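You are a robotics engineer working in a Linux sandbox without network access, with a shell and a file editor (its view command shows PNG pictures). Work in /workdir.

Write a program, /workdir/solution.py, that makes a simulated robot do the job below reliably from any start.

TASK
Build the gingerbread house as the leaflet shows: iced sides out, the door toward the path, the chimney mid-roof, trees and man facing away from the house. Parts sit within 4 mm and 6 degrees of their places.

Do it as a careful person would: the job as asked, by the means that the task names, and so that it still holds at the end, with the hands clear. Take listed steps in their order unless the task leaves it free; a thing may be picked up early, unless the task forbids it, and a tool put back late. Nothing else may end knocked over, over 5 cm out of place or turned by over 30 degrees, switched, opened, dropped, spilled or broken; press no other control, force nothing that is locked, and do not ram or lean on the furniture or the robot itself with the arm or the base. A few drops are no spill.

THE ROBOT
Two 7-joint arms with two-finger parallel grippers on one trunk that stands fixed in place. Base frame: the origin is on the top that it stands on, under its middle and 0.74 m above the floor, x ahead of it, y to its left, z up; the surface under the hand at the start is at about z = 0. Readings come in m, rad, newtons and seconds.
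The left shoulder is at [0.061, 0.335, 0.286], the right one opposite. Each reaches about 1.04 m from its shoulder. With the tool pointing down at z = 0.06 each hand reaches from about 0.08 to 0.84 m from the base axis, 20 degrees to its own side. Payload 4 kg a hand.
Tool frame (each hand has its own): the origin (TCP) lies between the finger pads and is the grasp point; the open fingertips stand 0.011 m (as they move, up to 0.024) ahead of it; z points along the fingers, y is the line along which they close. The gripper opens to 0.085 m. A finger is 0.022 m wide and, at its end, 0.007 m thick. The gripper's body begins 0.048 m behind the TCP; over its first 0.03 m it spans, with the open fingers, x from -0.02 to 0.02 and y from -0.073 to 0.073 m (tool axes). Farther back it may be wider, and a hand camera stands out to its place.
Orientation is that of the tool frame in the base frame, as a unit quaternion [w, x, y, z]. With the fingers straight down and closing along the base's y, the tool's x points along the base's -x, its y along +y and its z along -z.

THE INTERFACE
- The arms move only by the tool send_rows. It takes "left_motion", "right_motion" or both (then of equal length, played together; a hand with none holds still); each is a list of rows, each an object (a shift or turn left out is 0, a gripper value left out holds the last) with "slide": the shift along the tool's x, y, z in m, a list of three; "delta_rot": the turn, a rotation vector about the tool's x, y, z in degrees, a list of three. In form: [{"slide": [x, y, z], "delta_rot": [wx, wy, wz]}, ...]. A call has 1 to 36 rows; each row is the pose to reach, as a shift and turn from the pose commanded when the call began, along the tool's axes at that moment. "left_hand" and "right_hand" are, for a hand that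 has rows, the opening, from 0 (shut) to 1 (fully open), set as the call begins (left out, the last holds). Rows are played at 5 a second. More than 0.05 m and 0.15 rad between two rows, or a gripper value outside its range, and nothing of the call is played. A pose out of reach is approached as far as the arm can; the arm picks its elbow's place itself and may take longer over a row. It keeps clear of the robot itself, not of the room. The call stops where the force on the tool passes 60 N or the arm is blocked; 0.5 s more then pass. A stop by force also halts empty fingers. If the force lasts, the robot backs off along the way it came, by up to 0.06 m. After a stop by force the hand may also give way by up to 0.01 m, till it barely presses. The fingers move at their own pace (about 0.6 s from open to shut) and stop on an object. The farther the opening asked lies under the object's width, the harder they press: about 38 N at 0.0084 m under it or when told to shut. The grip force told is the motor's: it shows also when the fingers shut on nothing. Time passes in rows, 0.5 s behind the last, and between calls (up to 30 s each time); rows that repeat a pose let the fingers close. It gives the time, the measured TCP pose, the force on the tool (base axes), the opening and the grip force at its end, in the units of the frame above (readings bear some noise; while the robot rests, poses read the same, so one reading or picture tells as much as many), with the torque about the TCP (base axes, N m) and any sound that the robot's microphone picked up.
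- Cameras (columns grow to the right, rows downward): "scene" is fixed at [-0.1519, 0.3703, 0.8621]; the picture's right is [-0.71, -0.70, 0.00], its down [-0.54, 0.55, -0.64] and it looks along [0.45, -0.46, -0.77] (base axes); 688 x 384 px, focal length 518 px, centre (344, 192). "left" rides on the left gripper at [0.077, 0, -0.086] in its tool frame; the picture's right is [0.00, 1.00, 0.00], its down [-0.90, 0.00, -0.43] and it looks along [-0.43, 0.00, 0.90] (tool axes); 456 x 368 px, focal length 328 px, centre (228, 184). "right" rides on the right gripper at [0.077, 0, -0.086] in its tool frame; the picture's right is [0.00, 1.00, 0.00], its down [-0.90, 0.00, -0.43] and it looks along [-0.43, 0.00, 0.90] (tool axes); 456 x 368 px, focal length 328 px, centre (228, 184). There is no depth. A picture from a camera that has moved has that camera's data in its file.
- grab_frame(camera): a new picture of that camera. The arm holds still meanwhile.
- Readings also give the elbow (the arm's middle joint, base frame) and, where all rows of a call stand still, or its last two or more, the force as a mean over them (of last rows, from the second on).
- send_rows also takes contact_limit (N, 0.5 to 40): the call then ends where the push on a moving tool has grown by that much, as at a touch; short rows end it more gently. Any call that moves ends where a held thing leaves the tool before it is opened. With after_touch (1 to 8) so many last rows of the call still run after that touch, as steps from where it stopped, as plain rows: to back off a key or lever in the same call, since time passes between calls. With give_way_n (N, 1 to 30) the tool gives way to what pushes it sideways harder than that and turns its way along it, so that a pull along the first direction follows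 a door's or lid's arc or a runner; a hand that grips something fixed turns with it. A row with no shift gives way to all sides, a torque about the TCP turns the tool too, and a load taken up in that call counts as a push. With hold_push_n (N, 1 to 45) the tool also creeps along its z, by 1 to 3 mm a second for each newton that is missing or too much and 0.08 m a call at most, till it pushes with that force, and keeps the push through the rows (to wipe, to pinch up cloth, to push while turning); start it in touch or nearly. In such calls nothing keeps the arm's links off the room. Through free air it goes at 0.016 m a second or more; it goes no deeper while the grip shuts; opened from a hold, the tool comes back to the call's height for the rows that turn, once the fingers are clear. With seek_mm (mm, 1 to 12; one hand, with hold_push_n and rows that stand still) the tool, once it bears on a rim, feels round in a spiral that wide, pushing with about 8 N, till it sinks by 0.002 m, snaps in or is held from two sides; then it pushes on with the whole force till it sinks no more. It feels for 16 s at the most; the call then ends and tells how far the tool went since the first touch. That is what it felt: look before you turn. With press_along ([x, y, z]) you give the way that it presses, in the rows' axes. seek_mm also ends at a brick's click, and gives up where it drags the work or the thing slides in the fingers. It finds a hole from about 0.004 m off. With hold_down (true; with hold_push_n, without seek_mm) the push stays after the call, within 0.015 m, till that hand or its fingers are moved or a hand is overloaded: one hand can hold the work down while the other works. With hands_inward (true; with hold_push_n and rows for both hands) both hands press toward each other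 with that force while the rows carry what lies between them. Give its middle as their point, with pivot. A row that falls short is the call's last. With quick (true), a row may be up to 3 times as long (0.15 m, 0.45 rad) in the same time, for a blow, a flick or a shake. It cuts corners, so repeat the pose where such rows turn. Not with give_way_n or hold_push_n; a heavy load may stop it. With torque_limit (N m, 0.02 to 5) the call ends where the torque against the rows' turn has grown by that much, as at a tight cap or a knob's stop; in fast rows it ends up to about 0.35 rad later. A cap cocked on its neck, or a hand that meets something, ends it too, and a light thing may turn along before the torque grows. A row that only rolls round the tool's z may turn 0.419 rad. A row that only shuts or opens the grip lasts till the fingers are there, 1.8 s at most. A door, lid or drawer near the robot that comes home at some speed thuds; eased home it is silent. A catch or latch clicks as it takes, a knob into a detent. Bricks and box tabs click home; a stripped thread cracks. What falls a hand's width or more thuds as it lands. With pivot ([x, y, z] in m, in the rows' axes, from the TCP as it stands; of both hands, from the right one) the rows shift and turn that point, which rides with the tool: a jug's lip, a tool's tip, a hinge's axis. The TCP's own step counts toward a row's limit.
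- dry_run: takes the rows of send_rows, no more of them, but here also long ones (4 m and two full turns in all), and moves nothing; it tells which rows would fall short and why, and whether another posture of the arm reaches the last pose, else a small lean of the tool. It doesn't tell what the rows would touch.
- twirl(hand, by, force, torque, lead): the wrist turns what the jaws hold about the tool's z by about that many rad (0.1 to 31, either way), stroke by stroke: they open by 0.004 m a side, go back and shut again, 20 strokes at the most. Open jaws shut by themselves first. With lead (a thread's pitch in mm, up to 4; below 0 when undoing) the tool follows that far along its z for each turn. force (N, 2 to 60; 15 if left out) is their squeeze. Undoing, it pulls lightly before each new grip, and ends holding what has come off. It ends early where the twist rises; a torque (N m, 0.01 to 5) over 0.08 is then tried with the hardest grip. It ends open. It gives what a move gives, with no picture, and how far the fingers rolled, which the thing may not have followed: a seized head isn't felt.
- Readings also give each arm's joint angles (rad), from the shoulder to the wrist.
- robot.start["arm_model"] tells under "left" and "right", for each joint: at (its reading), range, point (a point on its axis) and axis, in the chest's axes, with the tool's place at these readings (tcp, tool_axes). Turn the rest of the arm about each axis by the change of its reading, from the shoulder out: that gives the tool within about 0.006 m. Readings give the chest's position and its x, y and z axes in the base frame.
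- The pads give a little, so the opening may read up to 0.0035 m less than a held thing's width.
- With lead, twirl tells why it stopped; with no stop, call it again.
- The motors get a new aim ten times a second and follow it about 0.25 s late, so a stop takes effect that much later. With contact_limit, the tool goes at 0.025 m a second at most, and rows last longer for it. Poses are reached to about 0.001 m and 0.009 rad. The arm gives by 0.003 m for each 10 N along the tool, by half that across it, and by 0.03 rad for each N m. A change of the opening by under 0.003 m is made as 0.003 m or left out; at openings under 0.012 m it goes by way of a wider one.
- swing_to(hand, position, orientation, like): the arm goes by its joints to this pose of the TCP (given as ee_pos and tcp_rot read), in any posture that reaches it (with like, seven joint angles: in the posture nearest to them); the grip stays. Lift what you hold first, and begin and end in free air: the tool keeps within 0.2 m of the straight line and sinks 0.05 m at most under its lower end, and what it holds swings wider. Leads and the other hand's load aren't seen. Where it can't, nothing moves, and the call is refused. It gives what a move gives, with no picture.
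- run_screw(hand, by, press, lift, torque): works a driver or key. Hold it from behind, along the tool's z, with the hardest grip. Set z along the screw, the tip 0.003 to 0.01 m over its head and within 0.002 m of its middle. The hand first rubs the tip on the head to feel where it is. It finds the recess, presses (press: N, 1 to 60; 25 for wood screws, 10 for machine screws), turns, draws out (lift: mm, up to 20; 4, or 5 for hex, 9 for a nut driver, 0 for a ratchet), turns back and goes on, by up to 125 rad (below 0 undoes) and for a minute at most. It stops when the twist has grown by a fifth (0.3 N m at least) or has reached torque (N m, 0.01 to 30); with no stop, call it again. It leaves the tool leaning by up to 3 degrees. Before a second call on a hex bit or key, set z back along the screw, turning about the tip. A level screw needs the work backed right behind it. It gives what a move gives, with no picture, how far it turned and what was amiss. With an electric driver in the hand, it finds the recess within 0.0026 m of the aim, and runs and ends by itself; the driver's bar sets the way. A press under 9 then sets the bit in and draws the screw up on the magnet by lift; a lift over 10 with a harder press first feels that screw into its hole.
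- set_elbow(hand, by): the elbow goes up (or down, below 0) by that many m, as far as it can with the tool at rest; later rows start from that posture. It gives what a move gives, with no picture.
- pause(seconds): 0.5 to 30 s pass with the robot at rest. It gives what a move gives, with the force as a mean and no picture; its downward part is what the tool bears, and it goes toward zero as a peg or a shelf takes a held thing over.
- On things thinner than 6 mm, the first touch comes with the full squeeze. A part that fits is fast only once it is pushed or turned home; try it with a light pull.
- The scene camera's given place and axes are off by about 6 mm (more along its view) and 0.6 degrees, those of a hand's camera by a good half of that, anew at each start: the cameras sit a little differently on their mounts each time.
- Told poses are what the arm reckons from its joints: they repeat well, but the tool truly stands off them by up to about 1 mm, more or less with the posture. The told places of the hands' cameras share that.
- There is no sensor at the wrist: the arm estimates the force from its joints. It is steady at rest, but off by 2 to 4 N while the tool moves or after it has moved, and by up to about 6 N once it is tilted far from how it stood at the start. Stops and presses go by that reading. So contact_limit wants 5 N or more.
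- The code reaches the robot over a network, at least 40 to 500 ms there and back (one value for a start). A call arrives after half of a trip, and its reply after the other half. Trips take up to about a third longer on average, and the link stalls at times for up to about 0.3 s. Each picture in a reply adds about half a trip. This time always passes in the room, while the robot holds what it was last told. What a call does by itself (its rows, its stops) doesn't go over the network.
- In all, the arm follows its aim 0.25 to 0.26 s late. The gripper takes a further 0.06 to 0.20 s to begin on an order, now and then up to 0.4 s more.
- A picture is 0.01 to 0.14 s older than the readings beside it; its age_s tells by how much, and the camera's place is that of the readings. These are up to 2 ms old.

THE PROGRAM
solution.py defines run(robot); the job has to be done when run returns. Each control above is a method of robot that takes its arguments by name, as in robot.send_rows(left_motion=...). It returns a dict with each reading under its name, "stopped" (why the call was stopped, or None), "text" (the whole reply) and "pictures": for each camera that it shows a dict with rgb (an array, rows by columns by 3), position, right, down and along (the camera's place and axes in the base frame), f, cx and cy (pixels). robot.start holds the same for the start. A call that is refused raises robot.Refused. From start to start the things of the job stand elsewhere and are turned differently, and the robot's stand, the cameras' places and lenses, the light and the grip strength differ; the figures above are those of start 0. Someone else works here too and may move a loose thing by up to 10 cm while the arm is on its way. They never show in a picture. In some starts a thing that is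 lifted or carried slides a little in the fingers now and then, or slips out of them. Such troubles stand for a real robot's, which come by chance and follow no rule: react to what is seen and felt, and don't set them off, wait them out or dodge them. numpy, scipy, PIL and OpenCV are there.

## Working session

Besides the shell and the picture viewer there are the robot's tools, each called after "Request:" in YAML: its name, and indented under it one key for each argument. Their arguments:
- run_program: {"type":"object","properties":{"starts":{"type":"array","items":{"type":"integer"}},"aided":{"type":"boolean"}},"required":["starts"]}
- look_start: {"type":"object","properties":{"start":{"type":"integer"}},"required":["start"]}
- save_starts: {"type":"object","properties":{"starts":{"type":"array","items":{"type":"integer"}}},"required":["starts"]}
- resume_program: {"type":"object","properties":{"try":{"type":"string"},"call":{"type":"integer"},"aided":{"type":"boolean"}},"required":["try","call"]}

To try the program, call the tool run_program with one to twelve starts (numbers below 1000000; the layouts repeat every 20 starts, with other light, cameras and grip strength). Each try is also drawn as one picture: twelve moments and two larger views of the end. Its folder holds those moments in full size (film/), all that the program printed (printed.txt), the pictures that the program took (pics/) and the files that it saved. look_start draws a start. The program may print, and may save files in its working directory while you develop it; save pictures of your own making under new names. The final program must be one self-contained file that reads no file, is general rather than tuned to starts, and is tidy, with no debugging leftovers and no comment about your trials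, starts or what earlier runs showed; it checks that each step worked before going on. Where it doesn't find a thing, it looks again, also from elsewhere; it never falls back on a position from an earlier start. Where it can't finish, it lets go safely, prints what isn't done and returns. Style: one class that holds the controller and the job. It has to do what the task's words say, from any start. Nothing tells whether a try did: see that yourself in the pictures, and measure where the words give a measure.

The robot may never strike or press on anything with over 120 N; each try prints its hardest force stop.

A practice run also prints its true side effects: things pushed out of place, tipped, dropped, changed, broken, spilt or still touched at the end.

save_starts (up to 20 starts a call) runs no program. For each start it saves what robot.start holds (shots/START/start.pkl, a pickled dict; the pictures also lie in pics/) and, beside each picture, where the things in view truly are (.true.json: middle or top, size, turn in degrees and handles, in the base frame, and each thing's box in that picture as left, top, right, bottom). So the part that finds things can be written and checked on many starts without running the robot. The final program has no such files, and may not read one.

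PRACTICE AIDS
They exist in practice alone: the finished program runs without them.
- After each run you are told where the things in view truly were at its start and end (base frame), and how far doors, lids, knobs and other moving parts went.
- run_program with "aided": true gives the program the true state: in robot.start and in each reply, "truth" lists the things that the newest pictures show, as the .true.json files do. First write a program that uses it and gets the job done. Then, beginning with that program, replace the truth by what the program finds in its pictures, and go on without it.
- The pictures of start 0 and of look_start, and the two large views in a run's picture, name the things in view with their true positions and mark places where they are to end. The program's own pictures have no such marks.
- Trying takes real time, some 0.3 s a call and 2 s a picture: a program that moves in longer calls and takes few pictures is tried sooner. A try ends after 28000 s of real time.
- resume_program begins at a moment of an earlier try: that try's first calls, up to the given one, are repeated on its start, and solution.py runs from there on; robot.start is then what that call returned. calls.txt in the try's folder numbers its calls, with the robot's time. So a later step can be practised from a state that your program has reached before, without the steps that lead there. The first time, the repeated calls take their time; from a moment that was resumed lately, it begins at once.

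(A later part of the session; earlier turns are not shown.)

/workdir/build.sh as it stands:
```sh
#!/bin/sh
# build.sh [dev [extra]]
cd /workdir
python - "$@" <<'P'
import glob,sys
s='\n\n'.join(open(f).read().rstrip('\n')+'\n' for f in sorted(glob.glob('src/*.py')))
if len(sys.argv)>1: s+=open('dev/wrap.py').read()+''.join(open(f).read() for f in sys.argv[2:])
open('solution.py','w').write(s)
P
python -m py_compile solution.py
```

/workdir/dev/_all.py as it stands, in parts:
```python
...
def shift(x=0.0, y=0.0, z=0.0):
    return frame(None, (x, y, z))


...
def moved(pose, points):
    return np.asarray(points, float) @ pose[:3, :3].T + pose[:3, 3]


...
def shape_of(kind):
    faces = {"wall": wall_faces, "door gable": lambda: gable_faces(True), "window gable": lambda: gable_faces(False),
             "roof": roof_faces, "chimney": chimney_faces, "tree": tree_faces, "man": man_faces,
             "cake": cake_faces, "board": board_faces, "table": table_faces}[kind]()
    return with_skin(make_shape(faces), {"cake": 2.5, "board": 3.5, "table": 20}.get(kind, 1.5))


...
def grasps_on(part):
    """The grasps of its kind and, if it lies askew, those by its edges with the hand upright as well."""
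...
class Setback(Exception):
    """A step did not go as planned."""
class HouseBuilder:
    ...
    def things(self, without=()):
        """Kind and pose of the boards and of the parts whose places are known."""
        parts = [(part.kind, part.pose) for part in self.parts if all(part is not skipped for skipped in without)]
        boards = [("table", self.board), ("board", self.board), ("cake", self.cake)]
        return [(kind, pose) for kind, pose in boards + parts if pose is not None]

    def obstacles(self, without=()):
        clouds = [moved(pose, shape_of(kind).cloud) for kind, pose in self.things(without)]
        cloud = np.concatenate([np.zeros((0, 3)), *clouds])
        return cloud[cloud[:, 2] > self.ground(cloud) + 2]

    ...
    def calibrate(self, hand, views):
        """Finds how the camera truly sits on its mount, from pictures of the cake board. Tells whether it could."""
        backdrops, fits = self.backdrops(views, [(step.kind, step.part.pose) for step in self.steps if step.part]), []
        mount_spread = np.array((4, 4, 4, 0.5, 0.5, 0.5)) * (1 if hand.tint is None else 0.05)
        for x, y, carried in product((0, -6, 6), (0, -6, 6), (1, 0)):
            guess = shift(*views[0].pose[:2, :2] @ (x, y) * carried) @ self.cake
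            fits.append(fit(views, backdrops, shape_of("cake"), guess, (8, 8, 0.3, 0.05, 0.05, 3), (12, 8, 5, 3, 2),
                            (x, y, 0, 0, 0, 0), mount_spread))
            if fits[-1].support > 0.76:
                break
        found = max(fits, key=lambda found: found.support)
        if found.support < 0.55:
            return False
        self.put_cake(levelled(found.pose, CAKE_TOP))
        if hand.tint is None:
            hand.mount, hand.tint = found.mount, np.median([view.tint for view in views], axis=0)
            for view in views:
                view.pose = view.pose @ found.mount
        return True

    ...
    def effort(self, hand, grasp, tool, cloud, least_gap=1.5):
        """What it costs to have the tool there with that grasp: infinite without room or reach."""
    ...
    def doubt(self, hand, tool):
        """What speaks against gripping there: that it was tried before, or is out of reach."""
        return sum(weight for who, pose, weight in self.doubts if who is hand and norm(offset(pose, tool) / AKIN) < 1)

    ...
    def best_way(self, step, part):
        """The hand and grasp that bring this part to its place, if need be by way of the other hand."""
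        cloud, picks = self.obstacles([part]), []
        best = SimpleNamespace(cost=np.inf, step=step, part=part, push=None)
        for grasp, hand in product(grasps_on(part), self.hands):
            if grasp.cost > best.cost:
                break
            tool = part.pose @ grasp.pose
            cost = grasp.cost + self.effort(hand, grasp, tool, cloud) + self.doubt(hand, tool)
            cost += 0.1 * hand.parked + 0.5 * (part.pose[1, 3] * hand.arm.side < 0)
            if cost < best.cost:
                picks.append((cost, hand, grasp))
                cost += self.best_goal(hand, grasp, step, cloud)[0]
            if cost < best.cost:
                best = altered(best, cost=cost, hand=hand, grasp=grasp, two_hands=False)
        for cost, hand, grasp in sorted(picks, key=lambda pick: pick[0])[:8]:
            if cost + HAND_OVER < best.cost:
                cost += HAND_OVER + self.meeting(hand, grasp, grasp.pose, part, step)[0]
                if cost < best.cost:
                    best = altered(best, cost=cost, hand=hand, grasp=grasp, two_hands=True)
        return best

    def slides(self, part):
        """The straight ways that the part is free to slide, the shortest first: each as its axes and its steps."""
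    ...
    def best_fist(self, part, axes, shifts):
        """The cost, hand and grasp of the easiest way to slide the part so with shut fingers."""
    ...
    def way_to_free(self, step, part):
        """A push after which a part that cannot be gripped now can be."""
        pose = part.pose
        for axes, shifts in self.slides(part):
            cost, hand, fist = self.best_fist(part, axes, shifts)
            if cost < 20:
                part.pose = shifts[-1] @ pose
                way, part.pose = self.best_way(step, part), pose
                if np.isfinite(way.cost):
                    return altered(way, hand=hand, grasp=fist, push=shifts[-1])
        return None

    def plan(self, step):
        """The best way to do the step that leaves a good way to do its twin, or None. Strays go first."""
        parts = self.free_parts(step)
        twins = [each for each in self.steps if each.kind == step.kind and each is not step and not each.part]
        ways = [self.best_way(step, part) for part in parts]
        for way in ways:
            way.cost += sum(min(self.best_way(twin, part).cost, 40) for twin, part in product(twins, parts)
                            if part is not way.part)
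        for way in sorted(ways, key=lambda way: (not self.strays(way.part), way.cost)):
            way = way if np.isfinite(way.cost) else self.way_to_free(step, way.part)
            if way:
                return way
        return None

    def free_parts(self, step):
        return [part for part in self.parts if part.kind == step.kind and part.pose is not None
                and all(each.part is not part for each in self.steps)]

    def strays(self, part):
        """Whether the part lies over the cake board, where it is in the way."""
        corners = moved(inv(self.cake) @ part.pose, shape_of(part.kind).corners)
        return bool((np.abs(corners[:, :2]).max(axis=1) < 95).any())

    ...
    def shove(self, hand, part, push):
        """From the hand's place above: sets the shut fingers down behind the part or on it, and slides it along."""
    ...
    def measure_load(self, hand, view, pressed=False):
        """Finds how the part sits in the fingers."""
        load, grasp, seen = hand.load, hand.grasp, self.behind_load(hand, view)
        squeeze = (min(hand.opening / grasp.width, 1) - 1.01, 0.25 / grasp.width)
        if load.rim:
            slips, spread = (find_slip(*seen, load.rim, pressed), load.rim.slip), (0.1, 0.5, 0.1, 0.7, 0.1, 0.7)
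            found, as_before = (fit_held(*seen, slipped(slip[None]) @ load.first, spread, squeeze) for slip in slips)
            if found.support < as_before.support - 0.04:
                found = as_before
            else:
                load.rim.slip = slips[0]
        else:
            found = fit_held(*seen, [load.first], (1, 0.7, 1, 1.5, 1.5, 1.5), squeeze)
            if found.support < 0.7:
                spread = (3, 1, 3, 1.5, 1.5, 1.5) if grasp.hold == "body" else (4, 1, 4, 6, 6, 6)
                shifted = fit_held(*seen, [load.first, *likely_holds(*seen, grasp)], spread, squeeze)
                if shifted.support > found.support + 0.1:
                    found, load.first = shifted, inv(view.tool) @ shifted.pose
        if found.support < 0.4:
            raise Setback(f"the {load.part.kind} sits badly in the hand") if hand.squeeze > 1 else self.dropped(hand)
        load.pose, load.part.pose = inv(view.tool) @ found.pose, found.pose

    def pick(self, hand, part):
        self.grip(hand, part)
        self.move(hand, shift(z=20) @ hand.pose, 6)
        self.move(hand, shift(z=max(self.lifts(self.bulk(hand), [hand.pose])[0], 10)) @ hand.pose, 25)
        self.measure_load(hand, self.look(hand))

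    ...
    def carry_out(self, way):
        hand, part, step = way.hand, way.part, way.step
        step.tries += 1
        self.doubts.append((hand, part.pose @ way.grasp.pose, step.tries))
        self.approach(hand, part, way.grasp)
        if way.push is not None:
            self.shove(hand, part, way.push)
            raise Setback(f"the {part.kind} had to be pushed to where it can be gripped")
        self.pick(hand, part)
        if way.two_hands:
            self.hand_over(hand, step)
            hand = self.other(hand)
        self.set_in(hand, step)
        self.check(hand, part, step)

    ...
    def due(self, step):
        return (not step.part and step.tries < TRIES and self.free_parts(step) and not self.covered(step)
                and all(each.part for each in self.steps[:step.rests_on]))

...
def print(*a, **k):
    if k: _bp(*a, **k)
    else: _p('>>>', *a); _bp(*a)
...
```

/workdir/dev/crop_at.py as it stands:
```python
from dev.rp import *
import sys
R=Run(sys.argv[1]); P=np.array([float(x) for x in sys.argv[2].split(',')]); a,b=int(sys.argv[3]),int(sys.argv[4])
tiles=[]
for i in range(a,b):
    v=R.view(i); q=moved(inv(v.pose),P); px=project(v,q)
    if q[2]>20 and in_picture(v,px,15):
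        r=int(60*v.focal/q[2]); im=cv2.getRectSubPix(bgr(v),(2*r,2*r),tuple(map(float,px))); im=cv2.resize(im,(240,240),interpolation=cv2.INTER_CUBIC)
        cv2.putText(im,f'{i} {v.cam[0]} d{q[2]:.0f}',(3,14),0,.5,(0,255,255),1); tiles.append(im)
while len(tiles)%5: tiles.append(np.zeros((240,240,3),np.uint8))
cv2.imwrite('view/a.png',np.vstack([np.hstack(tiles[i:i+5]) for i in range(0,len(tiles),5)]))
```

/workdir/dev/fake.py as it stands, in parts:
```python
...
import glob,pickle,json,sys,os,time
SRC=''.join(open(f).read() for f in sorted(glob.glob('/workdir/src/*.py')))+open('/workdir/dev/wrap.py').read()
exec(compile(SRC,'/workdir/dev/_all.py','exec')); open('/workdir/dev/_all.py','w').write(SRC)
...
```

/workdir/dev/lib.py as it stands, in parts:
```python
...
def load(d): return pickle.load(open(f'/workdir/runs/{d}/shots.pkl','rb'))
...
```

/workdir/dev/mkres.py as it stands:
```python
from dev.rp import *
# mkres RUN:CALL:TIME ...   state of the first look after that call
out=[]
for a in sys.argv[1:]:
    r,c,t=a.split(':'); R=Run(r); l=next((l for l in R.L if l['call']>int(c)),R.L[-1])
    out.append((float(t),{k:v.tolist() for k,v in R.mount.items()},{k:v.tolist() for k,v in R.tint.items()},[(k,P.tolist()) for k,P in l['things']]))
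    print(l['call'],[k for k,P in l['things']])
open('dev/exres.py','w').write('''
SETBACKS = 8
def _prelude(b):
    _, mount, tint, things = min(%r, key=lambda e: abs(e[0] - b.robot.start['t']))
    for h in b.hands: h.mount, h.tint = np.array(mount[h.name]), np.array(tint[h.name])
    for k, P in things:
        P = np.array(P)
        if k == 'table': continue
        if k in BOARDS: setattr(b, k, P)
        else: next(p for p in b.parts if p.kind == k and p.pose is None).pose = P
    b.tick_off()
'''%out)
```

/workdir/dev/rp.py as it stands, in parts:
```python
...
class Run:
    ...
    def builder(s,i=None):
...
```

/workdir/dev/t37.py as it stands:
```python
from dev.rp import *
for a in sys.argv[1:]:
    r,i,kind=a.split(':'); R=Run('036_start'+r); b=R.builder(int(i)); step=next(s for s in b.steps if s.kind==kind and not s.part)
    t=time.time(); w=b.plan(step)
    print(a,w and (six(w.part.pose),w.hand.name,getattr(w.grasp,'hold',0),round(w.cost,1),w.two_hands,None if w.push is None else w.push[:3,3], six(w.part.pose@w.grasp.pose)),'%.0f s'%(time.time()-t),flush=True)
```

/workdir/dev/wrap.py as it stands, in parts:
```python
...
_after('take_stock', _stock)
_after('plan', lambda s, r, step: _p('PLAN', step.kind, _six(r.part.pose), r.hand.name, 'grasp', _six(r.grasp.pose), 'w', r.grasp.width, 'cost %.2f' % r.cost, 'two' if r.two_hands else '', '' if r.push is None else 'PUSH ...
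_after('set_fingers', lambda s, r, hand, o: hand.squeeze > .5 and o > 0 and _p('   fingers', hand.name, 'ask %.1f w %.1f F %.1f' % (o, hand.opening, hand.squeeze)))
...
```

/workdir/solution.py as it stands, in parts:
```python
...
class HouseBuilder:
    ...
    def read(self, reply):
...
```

```bash
cd /workdir; cat > dev/t39.py <<'E'
from dev.rp import *
R=Run('041_start150'); b=R.builder(len(R.L)-1); step=b.steps[3]; part=b.free_parts(step)[0]
c=moved(part.pose,shape_of(part.kind).corners); print(c.min(0),c.max(0),six(b.cake),six(b.board))
pose=part.pose
for axes,shifts in b.slides(part):
    cost,hand,fist=b.best_fist(part,axes,shifts)
    part.pose=shifts[-1]@pose; w=b.best_way(step,part); part.pose=pose
    print(shifts[-1][:2,3].round(), '%.1f'%cost, fist and fist.hold, '%.1f'%w.cost, flush=True)
E
./py dev/t39.py; ./py dev/crop_at.py 041_start150 447,-13,24 120 150
```

```text
[389.02 -63.48   6.33] [506.84  37.26  40.9 ] [320.42   2.22  22.    -0.    -0.   -90.53] [325.52   2.4   12.     0.     0.    -0.34]
[  7. -13.] 3.0 top infTraceback (most recent call last):
  File "/workdir/dev/crop_at.py", line 6, in <module>
    v=R.view(i); q=moved(inv(v.pose),P); px=project(v,q)
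  File "/workdir/dev/rp.py", line 14, in view
    l=s.L[i]; raw=np.array(Image.open(s.files[i]).convert('RGB')); w=white_of(raw); c=l['cam']
      ~~~^^^
IndexError: list index out of range
```

View /workdir/view/a.png

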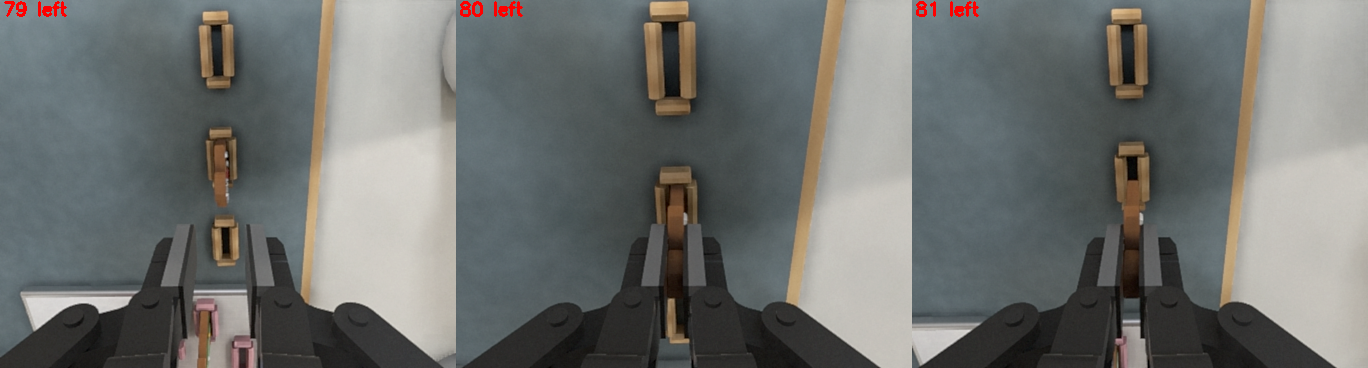

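```bash
cd /workdir; sed -i 's/for i in range(a,b):/for i in range(a,min(b,len(R.L))):/; s/r=int(60\*v.focal/r=int(float(sys.argv[5] if len(sys.argv)>5 else 60)*v.focal/' dev/crop_at.py; ./py dev/crop_at.py 041_start150 447,-13,24 118 140 100
```

```text
(no output)
```

View /workdir/view/a.png

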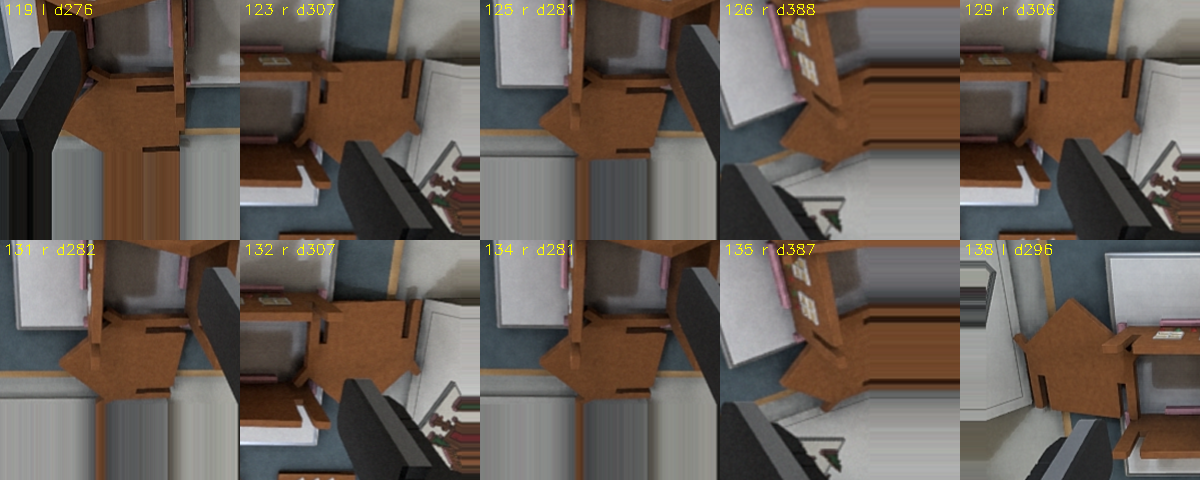

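```bash
cd /workdir; cat > e17.py <<'E'
from dev.ed import *
sub(F,'''        if found.support < 0.55:
            return False
''','''        if found.support < (0.55 if hand.tint is None else 0.45):
            return False
''')
sub(F,'''        if found.support < 0.4:
            raise Setback(f"the {load''','''        if found.support < (0.25 if load.rim else 0.4):
            raise Setback(f"the {load''')
sub(F,'part=part, push=None)','part=part, aside=None)')
sub(F,'grasp=fist, push=shifts[-1])','grasp=fist, aside=shifts[-1])')
sub(F,'''    def plan(self, step):
        """The best way to do the step that leaves a good way to do its twin, or None. Strays go first."""
        parts = self.free_parts(step)
''','''    def way_to_clear(self, step, part):
        """The way to lift a part off and lay it down where the parts board is emptiest, or None."""
        others = np.concatenate([moved(pose, shape_of(kind).cloud) for kind, pose in self.things([part])[2:]])
        spots = moved(self.board, list(product(range(-60, 61, 30), range(-240, 241, 30), [0])))[:, :2]
        spot = spots[KDTree(others[:, :2]).query(spots)[0].argmax()]
        aside, cloud = shift(*spot - moved(part.pose, shape_of(part.kind).middle)[:2]), self.obstacles([part])
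        ways = []
        for grasp, hand in product(grasps_on(part), self.hands):
            tool = part.pose @ grasp.pose
            cost = sum(self.effort(hand, grasp, pose, cloud) for pose in (tool, shift(z=20) @ aside @ tool))
            if np.isfinite(cost):
                ways.append(SimpleNamespace(cost=cost + grasp.cost + self.doubt(hand, tool), step=step, part=part,
                                            hand=hand, grasp=grasp, aside=aside))
        return min(ways, key=lambda way: way.cost, default=None)

    def blockers(self, step):
        """The parts, not yet due themselves, that have fallen onto the step's place or onto its parts."""
        poses = [self.cake @ step.poses[0]] + [part.pose for part in self.free_parts(step)]
        room = KDTree(np.concatenate([moved(pose, shape_of(step.kind).cloud) for pose in poses]))
        return [part for later in self.steps if not self.due(later) and later.kind != step.kind
                for part in self.free_parts(later) if room.query(moved(part.pose, shape_of(part.kind).cloud))[0].min() < 3]

    def plan(self, step):
        """The best way to do the step that leaves a good way to do its twin, or None. Strays go first."""
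        for part in self.blockers(step):
            if way := self.way_to_clear(step, part):
                return way
        parts = self.free_parts(step)
''')
sub(F,'''        if way.push is not None:
            self.shove(hand, part, way.push)
            raise Setback(f"the {part.kind} had to be pushed to where it can be gripped")
        self.pick(hand, part)
''','''        if not way.grasp.width:
            self.shove(hand, part, way.aside)
            raise Setback(f"the {part.kind} had to be pushed to where it can be gripped")
        self.pick(hand, part)
        if way.aside is not None:
            hand.load.source = way.aside @ hand.load.source
            raise Setback(f"the {part.kind} was in the way and is laid aside")
''')
sub(F,'''        return [part for later in self.steps if not self.due(later) and later.kind != step.kind
                for part in self.free_parts(later) if room.query(moved(part.pose, shape_of(part.kind).cloud))[0].min() < 3]
''','''        due = {each.kind for each in self.steps if self.due(each)}
        return [part for later in self.steps if later.kind not in due for part in self.free_parts(later)
                if room.query(moved(part.pose, shape_of(part.kind).cloud))[0].min() < 3]
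''')
W='/workdir/dev/wrap.py'
sub(W,"'two' if r.two_hands else '', '' if r.push is None else 'PUSH %s %s' % (r.push[:3, 3], r.grasp.hold)","'two' if getattr(r, 'two_hands', 0) else '', '' if r.aside is None else 'PUSH %s %s' % (r.aside[:3, 3], r.grasp.hold)")
E
./py e17.py; sed -i 's/w.push/w.aside/g; s/w.two_hands/getattr(w,"two_hands",0)/; s/036_start/041_start/' dev/t37.py; ./py dev/mkres.py 041_start141:131:284; ./build.sh dev dev/exres.py; ./py -c "
from dev.rp import *
R=Run('041_start141'); print([i for i,l in enumerate(R.L) if l['call']>131][:1])"; sed -n 1,200p dev/lib.py | head -20
```

```text
136 ['table', 'board', 'cake', 'wall', 'wall', 'door gable', 'window gable', 'roof', 'roof', 'chimney', 'tree', 'tree', 'man']
[44]
import glob,pickle,time,sys
exec(''.join(open(f).read() for f in sorted(glob.glob('/workdir/src/*.py'))))
from dev.mont import mont
CAMT=frame(np.array([[0,1,0],[-0.9028,0,-0.4301],[-0.4301,0,0.9028]]).T,(76.8,0,-86.1))
PAL=np.array([(30,80,150),(240,240,240),(30,30,220),(40,170,40),(30,210,230),(190,150,240),(110,170,200),(110,90,60),(0,0,0),(128,0,128)],np.uint8)
def load(d): return pickle.load(open(f'/workdir/runs/{d}/shots.pkl','rb'))
def told(pic): return frame(Rotation.from_matrix(np.c_[pic['right'],pic['down'],pic['along']]).as_matrix(),np.array(pic['position'])*1000)
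def tpose(t):
    n=t['name'].replace('gingerbread ',''); c=np.array(t['centre'])*1000; R=turn(z=t['yaw'])
    if n=='cake board': return 'cake',shift(c[0],c[1],22)@R
    if n=='parts board': return 'board',shift(c[0],c[1],12)@R@turn(z=90)
    if t.get('tilt',1) : return n,None
    if n=='roof': return n,shift(c[0],c[1],t['foot_top_z'][0]*1000+3)@R@shift(0,-36,0)@turn(x=-90)
    return n,shift(c[0],c[1],t['foot_top_z'][0]*1000)@R
KINDS=['wall','door gable','window gable','roof','chimney','tree','man','cake']
RUNS=['010_start%d'%i for i in (22,24,25,26,27,28,29,30)]+['009_start1','009_start3','006_start0']
def save(ims,cols=4,sc=1,lab=None): cv2.imwrite('/workdir/view/a.png',mont(ims,cols,sc,lab))
def mkview(s,mount=np.eye(4),white=None):
    p=s['pic']; w=white_of(p['rgb']) if white is None else white
    rgb=(p['rgb']/w).astype(np.float32); T=told(p)
```

```bash
cd /workdir; cat > e18.py <<'E'
from dev.ed import *
sub(F,'''                if room.query(moved(part.pose, shape_of(part.kind).cloud))[0].min() < 3]''','''                if self.strays(part) and room.query(moved(part.pose, shape_of(part.kind).cloud))[0].min() < 3]''')
E
./py e18.py; ./build.sh dev dev/exres.py; ./py dev/t37.py 141:44:wall
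```

```text
141:44:wall (array([300.22,  47.79,  67.5 ,  25.72,  24.44, -91.  ]), 'left', 'face', np.float64(0.1), 0, array([-40.56, 248.73,   0.  ]), array([ 297.69,    3.8 ,  138.72, -113.05, -106.09,  -31.96])) 15 s
```

Request:
resume_program:
  try: "041_start141"
  call: 131
  aided: true

```text
start 141: the program ran to its end; ended at 1011 s after 349 calls; force stops 0; side effects: none; picture: runs/042_start141/film.png
truly, at the start (base frame, m): cake board middle [0.299, 0.028, 0.022], turned -93.0 degrees; gingerbread wall middle [0.22, 0.223, 0.044], turned -93.0 degrees; gingerbread wall middle [0.28, 0.219, 0.044], turned -93.0 degrees; gingerbread door gable middle [0.345, 0.22, 0.062], turned -93.0 degrees; gingerbread window gable middle [0.415, 0.216, 0.062], turned -93.0 degrees; gingerbread roof middle [0.282, -0.151, 0.023], turned 107.0 degrees; gingerbread roof middle [0.392, -0.168, 0.023], turned -93.0 degrees; gingerbread chimney middle [0.398, -0.294, 0.033], turned 57.0 degrees; gingerbread tree middle [0.216, -0.112, 0.045], turned -93.0 degrees; gingerbread man middle [0.212, -0.179, 0.042], turned -93.0 degrees; gingerbread tree middle [0.208, -0.247, 0.045], turned -93.0 degrees; leaflet middle [0.602, -0.139, 0.133], turned -92.0 degrees; yellow t-shirt middle [0.624, 0.186, 0.035], its own corners (two of the hem, then the upper outer ends) [[0.648, 0.126, 0.001], [0.601, 0.177, 0.001], [0.635, 0.292, 0.001], [0.663, 0.21, 0.001]], the middle of its top edge [0.645, 0.202, 0.077], 17% lying open; parts board middle [0.304, 0.028, 0.011], turned -93.0 degrees
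truly, at the end (base frame, m): cake board middle [0.299, 0.027, 0.022], turned -94.0 degrees; gingerbread wall middle [0.327, -0.012, 0.054], turned -4.0 degrees; gingerbread wall middle [0.331, 0.064, 0.054], turned 176.0 degrees; gingerbread door gable middle [0.29, 0.029, 0.072], turned -93.0 degrees; gingerbread window gable middle [0.369, 0.024, 0.072], turned 87.0 degrees; gingerbread roof middle [0.331, 0.062, 0.107], turned 176.0 degrees; gingerbread roof middle [0.327, -0.009, 0.107], turned -4.0 degrees; gingerbread chimney middle [0.33, 0.026, 0.138], turned 86.0 degrees; gingerbread tree middle [0.251, 0.102, 0.055], turned -93.0 degrees; gingerbread man middle [0.216, 0.002, 0.052], turned -93.0 degrees; gingerbread tree middle [0.243, -0.041, 0.055], turned -94.0 degrees
Looking again: the door gable was in the way and is laid aside.
The gingerbread house is built.
```

```bash
cd /workdir; python dev/fake.py 2>&1 | tail -1; ./build.sh; awk 'length>120{print FILENAME": "FNR}' solution.py; python -m pyflakes solution.py 2>/dev/null; python - <<'E'
import ast,re,collections
s=open('/workdir/solution.py').read(); t=ast.parse(s)
names=[n.name for n in ast.walk(t) if isinstance(n,(ast.FunctionDef,ast.ClassDef))]+[x.id for n in t.body if isinstance(n,ast.Assign) for tg in n.targets for x in ast.walk(tg) if isinstance(x,ast.Name)]+[a.asname or a.name for n in t.body if isinstance(n,(ast.Import,ast.ImportFrom)) for a in n.names]
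print([n for n in names if len(re.findall(r'\b'+n+r'\b',s))<2], len(s.splitlines()))
print([l.strip() for l in s.splitlines() if re.search(r'open\(|pickle|truth|print\(',l)])
E
ls runs/042_start141; cp solution.py dev/solution_v043.py
```

```text
The gingerbread house is built.
['run', '__init__'] 1780
['print(f"Looking again: {reason}.")', 'print(f"The {hand.name} hand stays where it is: {reason}.")', 'print(f"Not in place: {\', \'.join(undone)}." if undone else "The gingerbread house is built.")']
calls.txt
film
film.png
log.txt
looks.pkl
pics
printed.txt
solution.py
```

Request:
run_program:
  starts: [230,231,232,233,234,235,236,237,238,239]

```text
start 230: the program ran to its end; ended at 578 s after 304 calls; force stops 0; side effects: none; picture: runs/043_start230/film.png
truly, at the start (base frame, m): cake board middle [0.32, 0.003, 0.022], turned -90.0 degrees; gingerbread wall middle [0.231, 0.193, 0.044], turned -90.0 degrees; gingerbread wall middle [0.291, 0.193, 0.044], turned -90.0 degrees; gingerbread door gable middle [0.356, 0.198, 0.062], turned -90.0 degrees; gingerbread window gable middle [0.426, 0.197, 0.062], turned -90.0 degrees; gingerbread roof middle [0.32, -0.174, 0.023], turned 97.0 degrees; gingerbread roof middle [0.423, -0.188, 0.023], turned -90.0 degrees; gingerbread chimney middle [0.41, -0.299, 0.033], turned -172.0 degrees; gingerbread tree middle [0.244, -0.142, 0.045], turned -90.0 degrees; gingerbread man middle [0.244, -0.209, 0.042], turned -90.0 degrees; gingerbread tree middle [0.244, -0.277, 0.045], turned -90.0 degrees; leaflet middle [0.6, -0.175, 0.133], turned -90.0 degrees; yellow t-shirt middle [0.624, 0.186, 0.035], its own corners (two of the hem, then the upper outer ends) [[0.648, 0.126, 0.001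], [0.601, 0.177, 0.001], [0.635, 0.292, 0.001], [0.663, 0.21, 0.001]], the middle of its top edge [0.645, 0.202, 0.077], 17% lying open; parts board middle [0.325, 0.003, 0.011], turned -90.0 degrees
truly, at the end (base frame, m): cake board middle [0.32, 0.003, 0.022], turned -90.0 degrees; gingerbread wall middle [0.35, 0.041, 0.054], turned -180.0 degrees; gingerbread wall middle [0.35, -0.035, 0.054], turned 0.0 degrees; gingerbread door gable middle [0.31, 0.002, 0.072], turned -90.0 degrees; gingerbread window gable middle [0.39, 0.003, 0.072], turned 90.0 degrees; gingerbread roof middle [0.349, 0.038, 0.107], turned -180.0 degrees; gingerbread roof middle [0.349, -0.033, 0.107], turned 0.0 degrees; gingerbread chimney middle [0.349, 0.002, 0.138], turned 90.0 degrees; gingerbread tree middle [0.268, 0.076, 0.055], turned -90.0 degrees; gingerbread man middle [0.238, -0.028, 0.052], turned -90.0 degrees; gingerbread tree middle [0.268, -0.068, 0.055], turned -90.0 degrees
The gingerbread house is built.

start 231: the program ran to its end; ended at 885 s after 405 calls; force stops 0; side effects: none; picture: runs/043_start231/film.png
truly, at the start (base frame, m): cake board middle [0.271, 0.037, 0.022], turned -89.0 degrees; gingerbread wall middle [0.178, 0.226, 0.044], turned -89.0 degrees; gingerbread wall middle [0.238, 0.227, 0.044], turned -89.0 degrees; gingerbread door gable middle [0.303, 0.233, 0.062], turned -89.0 degrees; gingerbread window gable middle [0.373, 0.234, 0.062], turned -89.0 degrees; gingerbread roof middle [0.278, -0.153, 0.023], turned -89.0 degrees; gingerbread roof middle [0.378, -0.151, 0.023], turned -89.0 degrees; gingerbread chimney middle [0.237, -0.254, 0.033], turned -23.0 degrees; gingerbread tree middle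 [0.198, -0.109, 0.045], turned -89.0 degrees; gingerbread man middle [0.2, -0.176, 0.042], turned -89.0 degrees; gingerbread tree middle [0.201, -0.244, 0.045], turned -89.0 degrees; leaflet middle [0.55, -0.175, 0.133], turned -90.0 degrees; yellow t-shirt middle [0.574, 0.186, 0.035], its own corners (two of the hem, then the upper outer ends) [[0.598, 0.126, 0.001], [0.551, 0.177, 0.001], [0.585, 0.292, 0.001], [0.613, 0.21, 0.001]], the middle of its top edge [0.595, 0.202, 0.077], 17% lying open; parts board middle [0.276, 0.037, 0.011], turned -89.0 degrees
truly, at the end (base frame, m): cake board middle [0.271, 0.037, 0.022], turned -89.0 degrees; gingerbread wall middle [0.302, 0.0, 0.054], turned 1.0 degrees; gingerbread wall middle [0.301, 0.076, 0.054], turned -179.0 degrees; gingerbread door gable middle [0.261, 0.038, 0.072], turned -89.0 degrees; gingerbread window gable middle [0.341, 0.039, 0.072], turned 91.0 degrees; gingerbread roof middle [0.3, 0.074, 0.107], turned -179.0 degrees; gingerbread roof middle [0.302, 0.003, 0.107], turned 1.0 degrees; gingerbread chimney middle [0.302, 0.038, 0.138], turned 91.0 degrees; gingerbread tree middle [0.218, 0.109, 0.055], turned -89.0 degrees; gingerbread man middle [0.19, 0.006, 0.052], turned -89.0 degrees; gingerbread tree middle [0.22, -0.036, 0.055], turned -89.0 degrees
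Looking again: the right hand got no hold on the roof.
Looking again: the left hand got no hold on the roof.
The gingerbread house is built.

start 232: the program ran to its end; ended at 581 s after 309 calls; force stops 0; side effects: none; picture: runs/043_start232/film.png
truly, at the start (base frame, m): cake board middle [0.32, -0.045, 0.022], turned -89.0 degrees; gingerbread wall middle [0.228, 0.144, 0.044], turned -89.0 degrees; gingerbread door gable middle [0.353, 0.151, 0.062], turned -89.0 degrees; gingerbread window gable middle [0.423, 0.152, 0.062], turned -89.0 degrees; gingerbread roof middle [0.327, -0.234, 0.023], turned -89.0 degrees; gingerbread roof middle [0.427, -0.233, 0.023], turned -89.0 degrees; gingerbread chimney middle [0.326, -0.325, 0.033], turned -55.0 degrees; gingerbread tree middle [0.247, -0.191, 0.045], turned -89.0 degrees; gingerbread man middle [0.248, -0.258, 0.042], turned -89.0 degrees; gingerbread tree middle [0.249, -0.326, 0.045], turned -89.0 degrees; leaflet middle [0.604, -0.191, 0.133], turned -90.0 degrees; yellow t-shirt middle [0.624, 0.136, 0.035], its own corners (two of the hem, then the upper outer ends) [[0.648, 0.076, 0.001], [0.601, 0.127, 0.001], [0.635, 0.242, 0.001], [0.663, 0.161, 0.001]], the middle of its top edge [0.645, 0.152, 0.077], 17% lying open; parts board middle [0.325, -0.044, 0.011], turned -89.0 degrees
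truly, at the end (base frame, m): cake board middle [0.32, -0.045, 0.022], turned -89.0 degrees; gingerbread wall middle [0.349, -0.006, 0.054], turned -179.0 degrees; gingerbread wall middle [0.351, -0.082, 0.054], turned 1.0 degrees; gingerbread door gable middle [0.31, -0.045, 0.072], turned -89.0 degrees; gingerbread window gable middle [0.39, -0.043, 0.072], turned 91.0 degrees; gingerbread roof middle [0.349, -0.008, 0.107], turned -179.0 degrees; gingerbread roof middle [0.35, -0.08, 0.107], turned 1.0 degrees; gingerbread chimney middle [0.349, -0.044, 0.138], turned 91.0 degrees; gingerbread tree middle [0.269, -0.118, 0.055], turned -89.0 degrees; gingerbread man middle [0.239, -0.076, 0.052], turned -89.0 degrees; gingerbread tree middle [0.267, 0.026, 0.055], turned -89.0 degrees
The gingerbread house is built.

start 233: the program ran to its end; ended at 643 s after 311 calls; force stops 0; side effects: none; picture: runs/043_start233/film.png
truly, at the start (base frame, m): cake board middle [0.321, 0.018, 0.022], turned -88.0 degrees; gingerbread wall middle [0.225, 0.205, 0.044], turned -88.0 degrees; gingerbread wall middle [0.285, 0.207, 0.044], turned -88.0 degrees; gingerbread door gable middle [0.35, 0.214, 0.062], turned -88.0 degrees; gingerbread window gable middle [0.42, 0.216, 0.062], turned -88.0 degrees; gingerbread roof middle [0.334, -0.163, 0.023], turned 80.0 degrees; gingerbread roof middle [0.431, -0.169, 0.023], turned -88.0 degrees; gingerbread chimney middle [0.411, -0.299, 0.033], turned -123.0 degrees; gingerbread man middle [0.253, -0.196, 0.042], turned -88.0 degrees; gingerbread tree middle [0.255, -0.264, 0.045], turned -88.0 degrees; leaflet middle [0.6, -0.175, 0.133], turned -90.0 degrees; yellow t-shirt middle [0.624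, 0.186, 0.035], its own corners (two of the hem, then the upper outer ends) [[0.648, 0.126, 0.001], [0.601, 0.177, 0.001], [0.635, 0.292, 0.001], [0.663, 0.21, 0.001]], the middle of its top edge [0.645, 0.202, 0.077], 17% lying open; parts board middle [0.326, 0.018, 0.011], turned -88.0 degrees
truly, at the end (base frame, m): cake board middle [0.321, 0.018, 0.022], turned -88.0 degrees; gingerbread wall middle [0.35, 0.056, 0.054], turned -178.0 degrees; gingerbread wall middle [0.352, -0.02, 0.054], turned 2.0 degrees; gingerbread door gable middle [0.311, 0.017, 0.072], turned -88.0 degrees; gingerbread window gable middle [0.391, 0.02, 0.072], turned 92.0 degrees; gingerbread roof middle [0.35, 0.054, 0.107], turned -178.0 degrees; gingerbread roof middle [0.353, -0.017, 0.107], turned 2.0 degrees; gingerbread chimney middle [0.351, 0.019, 0.138], turned -88.0 degrees; gingerbread tree middle [0.266, 0.088, 0.055], turned -88.0 degrees; gingerbread man middle [0.24, -0.014, 0.052], turned -88.0 degrees; gingerbread tree middle [0.272, -0.055, 0.055], turned -88.0 degrees
The gingerbread house is built.

start 234: the program ran to its end; ended at 632 s after 303 calls; force stops 0; side effects: none; picture: runs/043_start234/film.png
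truly, at the start (base frame, m): cake board middle [0.316, 0.02, 0.022], turned -93.0 degrees; gingerbread wall middle [0.236, 0.215, 0.044], turned -93.0 degrees; gingerbread wall middle [0.295, 0.212, 0.044], turned -93.0 degrees; gingerbread door gable middle [0.361, 0.213, 0.062], turned -93.0 degrees; gingerbread window gable middle [0.431, 0.21, 0.062], turned -93.0 degrees; gingerbread roof middle [0.31, -0.17, 0.023], turned -93.0 degrees; gingerbread roof middle [0.41, -0.175, 0.023], turned -93.0 degrees; gingerbread chimney middle [0.42, -0.341, 0.015], turned -100.0 degrees; gingerbread tree middle [0.233, -0.121, 0.045], turned -93.0 degrees; gingerbread man middle [0.23, -0.187, 0.042], turned -93.0 degrees; gingerbread tree middle [0.227, -0.255, 0.045], turned -93.0 degrees; yellow t-shirt middle [0.624, 0.186, 0.035], its own corners (two of the hem, then the upper outer ends) [[0.648, 0.126, 0.001], [0.601, 0.177, 0.001], [0.635, 0.292, 0.001], [0.663, 0.21, 0.001]], the middle of its top edge [0.645, 0.202, 0.077], 17% lying open; leaflet middle [0.6, -0.175, 0.133], turned -90.0 degrees; parts board middle [0.321, 0.02, 0.011], turned -93.0 degrees
truly, at the end (base frame, m): cake board middle [0.316, 0.02, 0.022], turned -93.0 degrees; gingerbread wall middle [0.348, 0.057, 0.054], turned 177.0 degrees; gingerbread wall middle [0.344, -0.019, 0.054], turned -3.0 degrees; gingerbread door gable middle [0.306, 0.021, 0.072], turned -93.0 degrees; gingerbread window gable middle [0.386, 0.017, 0.072], turned 87.0 degrees; gingerbread roof middle [0.348, 0.055, 0.107], turned 177.0 degrees; gingerbread roof middle [0.344, -0.016, 0.107], turned -3.0 degrees; gingerbread chimney middle [0.346, 0.019, 0.138], turned -93.0 degrees; gingerbread tree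 middle [0.267, 0.095, 0.055], turned -93.0 degrees; gingerbread man middle [0.232, -0.006, 0.052], turned -94.0 degrees; gingerbread tree middle [0.261, -0.048, 0.055], turned -93.0 degrees
The gingerbread house is built.

start 235: the program ran to its end; ended at 620 s after 321 calls; force stops 0; side effects: none; picture: runs/043_start235/film.png
truly, at the start (base frame, m): cake board middle [0.32, 0.044, 0.022], turned -91.0 degrees; gingerbread wall middle [0.232, 0.235, 0.044], turned -91.0 degrees; gingerbread wall middle [0.292, 0.235, 0.044], turned -91.0 degrees; gingerbread door gable middle [0.357, 0.239, 0.062], turned -91.0 degrees; gingerbread window gable middle [0.427, 0.238, 0.062], turned -91.0 degrees; gingerbread roof middle [0.322, -0.146, 0.023], turned -91.0 degrees; gingerbread roof middle [0.422, -0.147, 0.023], turned -91.0 degrees; gingerbread chimney middle [0.455, -0.32, 0.015], turned -64.0 degrees; gingerbread tree middle [0.244, -0.1, 0.045], turned -91.0 degrees; gingerbread man middle [0.243, -0.167, 0.042], turned -91.0 degrees; gingerbread tree middle [0.243, -0.235, 0.045], turned -91.0 degrees; leaflet middle [0.602, -0.17, 0.133], turned -88.0 degrees; yellow t-shirt middle [0.624, 0.186, 0.035], its own corners (two of the hem, then the upper outer ends) [[0.648, 0.126, 0.001], [0.601, 0.177, 0.001], [0.635, 0.292, 0.001], [0.663, 0.21, 0.001]], the middle of its top edge [0.645, 0.202, 0.077], 17% lying open; parts board middle [0.325, 0.044, 0.011], turned -91.0 degrees
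truly, at the end (base frame, m): cake board middle [0.32, 0.044, 0.022], turned -91.0 degrees; gingerbread wall middle [0.35, 0.006, 0.054], turned 0.0 degrees; gingerbread wall middle [0.351, 0.082, 0.054], turned 180.0 degrees; gingerbread door gable middle [0.311, 0.045, 0.072], turned -90.0 degrees; gingerbread window gable middle [0.391, 0.044, 0.072], turned 90.0 degrees; gingerbread roof middle [0.351, 0.08, 0.107], turned 180.0 degrees; gingerbread roof middle [0.351, 0.009, 0.107], turned 0.0 degrees; gingerbread chimney middle [0.351, 0.045, 0.138], turned -90.0 degrees; gingerbread tree middle [0.269, 0.117, 0.055], turned -91.0 degrees; gingerbread man middle [0.238, 0.015, 0.052], turned -91.0 degrees; gingerbread tree middle [0.267, -0.026, 0.055], turned -91.0 degrees
The gingerbread house is built.

start 236: the program ran to its end; ended at 596 s after 305 calls; force stops 0; side effects: none; picture: runs/043_start236/film.png
truly, at the start (base frame, m): cake board middle [0.307, 0.032, 0.022], turned -93.0 degrees; gingerbread wall middle [0.228, 0.227, 0.044], turned -93.0 degrees; gingerbread wall middle [0.288, 0.224, 0.044], turned -93.0 degrees; gingerbread door gable middle [0.353, 0.225, 0.062], turned -93.0 degrees; gingerbread window gable middle [0.423, 0.221, 0.062], turned -93.0 degrees; gingerbread roof middle [0.301, -0.158, 0.023], turned -93.0 degrees; gingerbread roof middle [0.4, -0.163, 0.023], turned -93.0 degrees; gingerbread chimney middle [0.402, -0.296, 0.033], turned 42.0 degrees; gingerbread tree middle [0.224, -0.108, 0.045], turned -93.0 degrees; gingerbread man middle [0.22, -0.175, 0.042], turned -93.0 degrees; gingerbread tree middle [0.217, -0.243, 0.045], turned -93.0 degrees; leaflet middle [0.6, -0.17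, 0.133], turned -92.0 degrees; yellow t-shirt middle [0.624, 0.186, 0.035], its own corners (two of the hem, then the upper outer ends) [[0.648, 0.126, 0.001], [0.601, 0.177, 0.001], [0.635, 0.292, 0.001], [0.663, 0.21, 0.001]], the middle of its top edge [0.645, 0.202, 0.077], 17% lying open; parts board middle [0.312, 0.032, 0.011], turned -93.0 degrees
truly, at the end (base frame, m): cake board middle [0.307, 0.032, 0.022], turned -93.0 degrees; gingerbread wall middle [0.335, -0.007, 0.054], turned -3.0 degrees; gingerbread wall middle [0.34, 0.069, 0.054], turned 177.0 degrees; gingerbread door gable middle [0.297, 0.034, 0.072], turned -93.0 degrees; gingerbread window gable middle [0.377, 0.029, 0.072], turned 86.0 degrees; gingerbread roof middle [0.34, 0.067, 0.107], turned 177.0 degrees; gingerbread roof middle [0.335, -0.004, 0.107], turned -3.0 degrees; gingerbread chimney middle [0.337, 0.031, 0.138], turned 87.0 degrees; gingerbread tree middle [0.259, 0.108, 0.055], turned -93.0 degrees; gingerbread man middle [0.224, 0.007, 0.052], turned -94.0 degrees; gingerbread tree middle [0.251, -0.036, 0.055], turned -93.0 degrees
The gingerbread house is built.

start 237: the program ran to its end; ended at 722 s after 311 calls; force stops 0; side effects: none; picture: runs/043_start237/film.png
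truly, at the start (base frame, m): cake board middle [0.332, -0.025, 0.022], turned -90.0 degrees; gingerbread wall middle [0.24, 0.165, 0.044], turned -90.0 degrees; gingerbread wall middle [0.3, 0.165, 0.044], turned -90.0 degrees; gingerbread door gable middle [0.365, 0.171, 0.062], turned -90.0 degrees; gingerbread window gable middle [0.435, 0.171, 0.062], turned -90.0 degrees; gingerbread roof middle [0.337, -0.215, 0.023], turned -90.0 degrees; gingerbread roof middle [0.437, -0.214, 0.023], turned -90.0 degrees; gingerbread chimney middle [0.454, -0.338, 0.033], turned 20.0 degrees; gingerbread tree middle [0.257, -0.17, 0.045], turned -90.0 degrees; gingerbread man middle [0.258, -0.237, 0.042], turned -90.0 degrees; gingerbread tree middle [0.258, -0.305, 0.045], turned -90.0 degrees; leaflet middle [0.6, -0.225, 0.133], turned -90.0 degrees; yellow t-shirt middle [0.624, 0.136, 0.035], its own corners (two of the hem, then the upper outer ends) [[0.648, 0.076, 0.001], [0.601, 0.127, 0.001], [0.635, 0.242, 0.001], [0.663, 0.16, 0.001]], the middle of its top edge [0.645, 0.152, 0.077], 17% lying open; parts board middle [0.337, -0.025, 0.011], turned -90.0 degrees
truly, at the end (base frame, m): cake board middle [0.332, -0.025, 0.022], turned -90.0 degrees; gingerbread wall middle [0.362, 0.014, 0.054], turned -179.0 degrees; gingerbread wall middle [0.362, -0.062, 0.054], turned 0.0 degrees; gingerbread door gable middle [0.321, -0.024, 0.072], turned -90.0 degrees; gingerbread window gable middle [0.402, -0.024, 0.072], turned 90.0 degrees; gingerbread roof middle [0.363, 0.011, 0.107], turned -180.0 degrees; gingerbread roof middle [0.363, -0.06, 0.107], turned 0.0 degrees; gingerbread chimney middle [0.363, -0.024, 0.138], turned -90.0 degrees; gingerbread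 tree middle [0.28, -0.097, 0.055], turned -89.0 degrees; gingerbread man middle [0.25, -0.055, 0.052], turned -89.0 degrees; gingerbread tree middle [0.279, 0.048, 0.055], turned -90.0 degrees
The gingerbread house is built.

start 238: the program ran to its end; ended at 586 s after 299 calls; force stops 0; side effects: none; picture: runs/043_start238/film.png
truly, at the start (base frame, m): cake board middle [0.283, 0.037, 0.022], turned -94.0 degrees; gingerbread wall middle [0.236, 0.214, 0.044], turned -89.0 degrees; gingerbread wall middle [0.296, 0.215, 0.044], turned -89.0 degrees; gingerbread door gable middle [0.361, 0.221, 0.062], turned -89.0 degrees; gingerbread window gable middle [0.431, 0.223, 0.062], turned -89.0 degrees; gingerbread roof middle [0.336, -0.164, 0.023], turned -89.0 degrees; gingerbread roof middle [0.436, -0.162, 0.023], turned -89.0 degrees; gingerbread chimney middle [0.307, -0.259, 0.033], turned -51.0 degrees; gingerbread tree middle [0.257, -0.12, 0.045], turned -89.0 degrees; gingerbread man middle [0.258, -0.187, 0.042], turned -89.0 degrees; gingerbread tree middle [0.259, -0.255, 0.045], turned -89.0 degrees; leaflet middle [0.6, -0.175, 0.133], turned -90.0 degrees; parts board middle [0.334, 0.026, 0.011], turned -89.0 degrees; yellow t-shirt middle [0.624, 0.186, 0.035], its own corners (two of the hem, then the upper outer ends) [[0.648, 0.126, 0.001], [0.601, 0.177, 0.001], [0.635, 0.292, 0.001], [0.663, 0.211, 0.001]], the middle of its top edge [0.645, 0.202, 0.077], 17% lying open
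truly, at the end (base frame, m): cake board middle [0.283, 0.037, 0.022], turned -94.0 degrees; gingerbread wall middle [0.311, -0.002, 0.054], turned -4.0 degrees; gingerbread wall middle [0.316, 0.074, 0.054], turned 176.0 degrees; gingerbread door gable middle [0.273, 0.039, 0.072], turned -94.0 degrees; gingerbread window gable middle [0.353, 0.033, 0.072], turned 86.0 degrees; gingerbread roof middle [0.312, 0.001, 0.107], turned -4.0 degrees; gingerbread roof middle [0.317, 0.071, 0.107], turned 176.0 degrees; gingerbread chimney middle [0.314, 0.036, 0.138], turned -94.0 degrees; gingerbread tree middle [0.236, 0.112, 0.055], turned -93.0 degrees; gingerbread man middle [0.199, 0.012, 0.052], turned -93.0 degrees; gingerbread tree middle [0.227, -0.032, 0.055], turned -94.0 degrees
The gingerbread house is built.

start 239: the program ran to its end; ended at 607 s after 318 calls; force stops 0; side effects: none; picture: runs/043_start239/film.png
truly, at the start (base frame, m): cake board middle [0.325, 0.005, 0.022], turned -89.0 degrees; gingerbread wall middle [0.232, 0.194, 0.044], turned -89.0 degrees; gingerbread wall middle [0.292, 0.195, 0.044], turned -89.0 degrees; gingerbread door gable middle [0.356, 0.201, 0.062], turned -89.0 degrees; gingerbread window gable middle [0.426, 0.203, 0.062], turned -89.0 degrees; gingerbread roof middle [0.333, -0.184, 0.023], turned -89.0 degrees; gingerbread roof middle [0.433, -0.182, 0.023], turned -89.0 degrees; gingerbread chimney middle [0.464, -0.306, 0.033], turned 165.0 degrees; gingerbread tree middle [0.253, -0.141, 0.045], turned -89.0 degrees; gingerbread man middle [0.255, -0.208, 0.042], turned -89.0 degrees; gingerbread tree middle [0.256, -0.276, 0.045], turned -89.0 degrees; leaflet middle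 [0.605, -0.169, 0.133], turned -89.0 degrees; yellow t-shirt middle [0.624, 0.186, 0.035], its own corners (two of the hem, then the upper outer ends) [[0.648, 0.126, 0.001], [0.601, 0.177, 0.001], [0.635, 0.292, 0.001], [0.663, 0.21, 0.001]], the middle of its top edge [0.645, 0.202, 0.077], 17% lying open; parts board middle [0.33, 0.006, 0.011], turned -89.0 degrees
truly, at the end (base frame, m): cake board middle [0.325, 0.005, 0.022], turned -89.0 degrees; gingerbread wall middle [0.355, 0.045, 0.054], turned -179.0 degrees; gingerbread wall middle [0.357, -0.031, 0.054], turned 1.0 degrees; gingerbread door gable middle [0.316, 0.006, 0.072], turned -89.0 degrees; gingerbread window gable middle [0.396, 0.008, 0.072], turned 91.0 degrees; gingerbread roof middle [0.356, 0.043, 0.107], turned -179.0 degrees; gingerbread roof middle [0.356, -0.029, 0.107], turned 1.0 degrees; gingerbread chimney middle [0.356, 0.007, 0.138], turned -89.0 degrees; gingerbread tree middle [0.272, 0.076, 0.055], turned -89.0 degrees; gingerbread man middle [0.243, -0.027, 0.052], turned -89.0 degrees; gingerbread tree middle [0.275, -0.067, 0.055], turned -89.0 degrees
The gingerbread house is built.
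```

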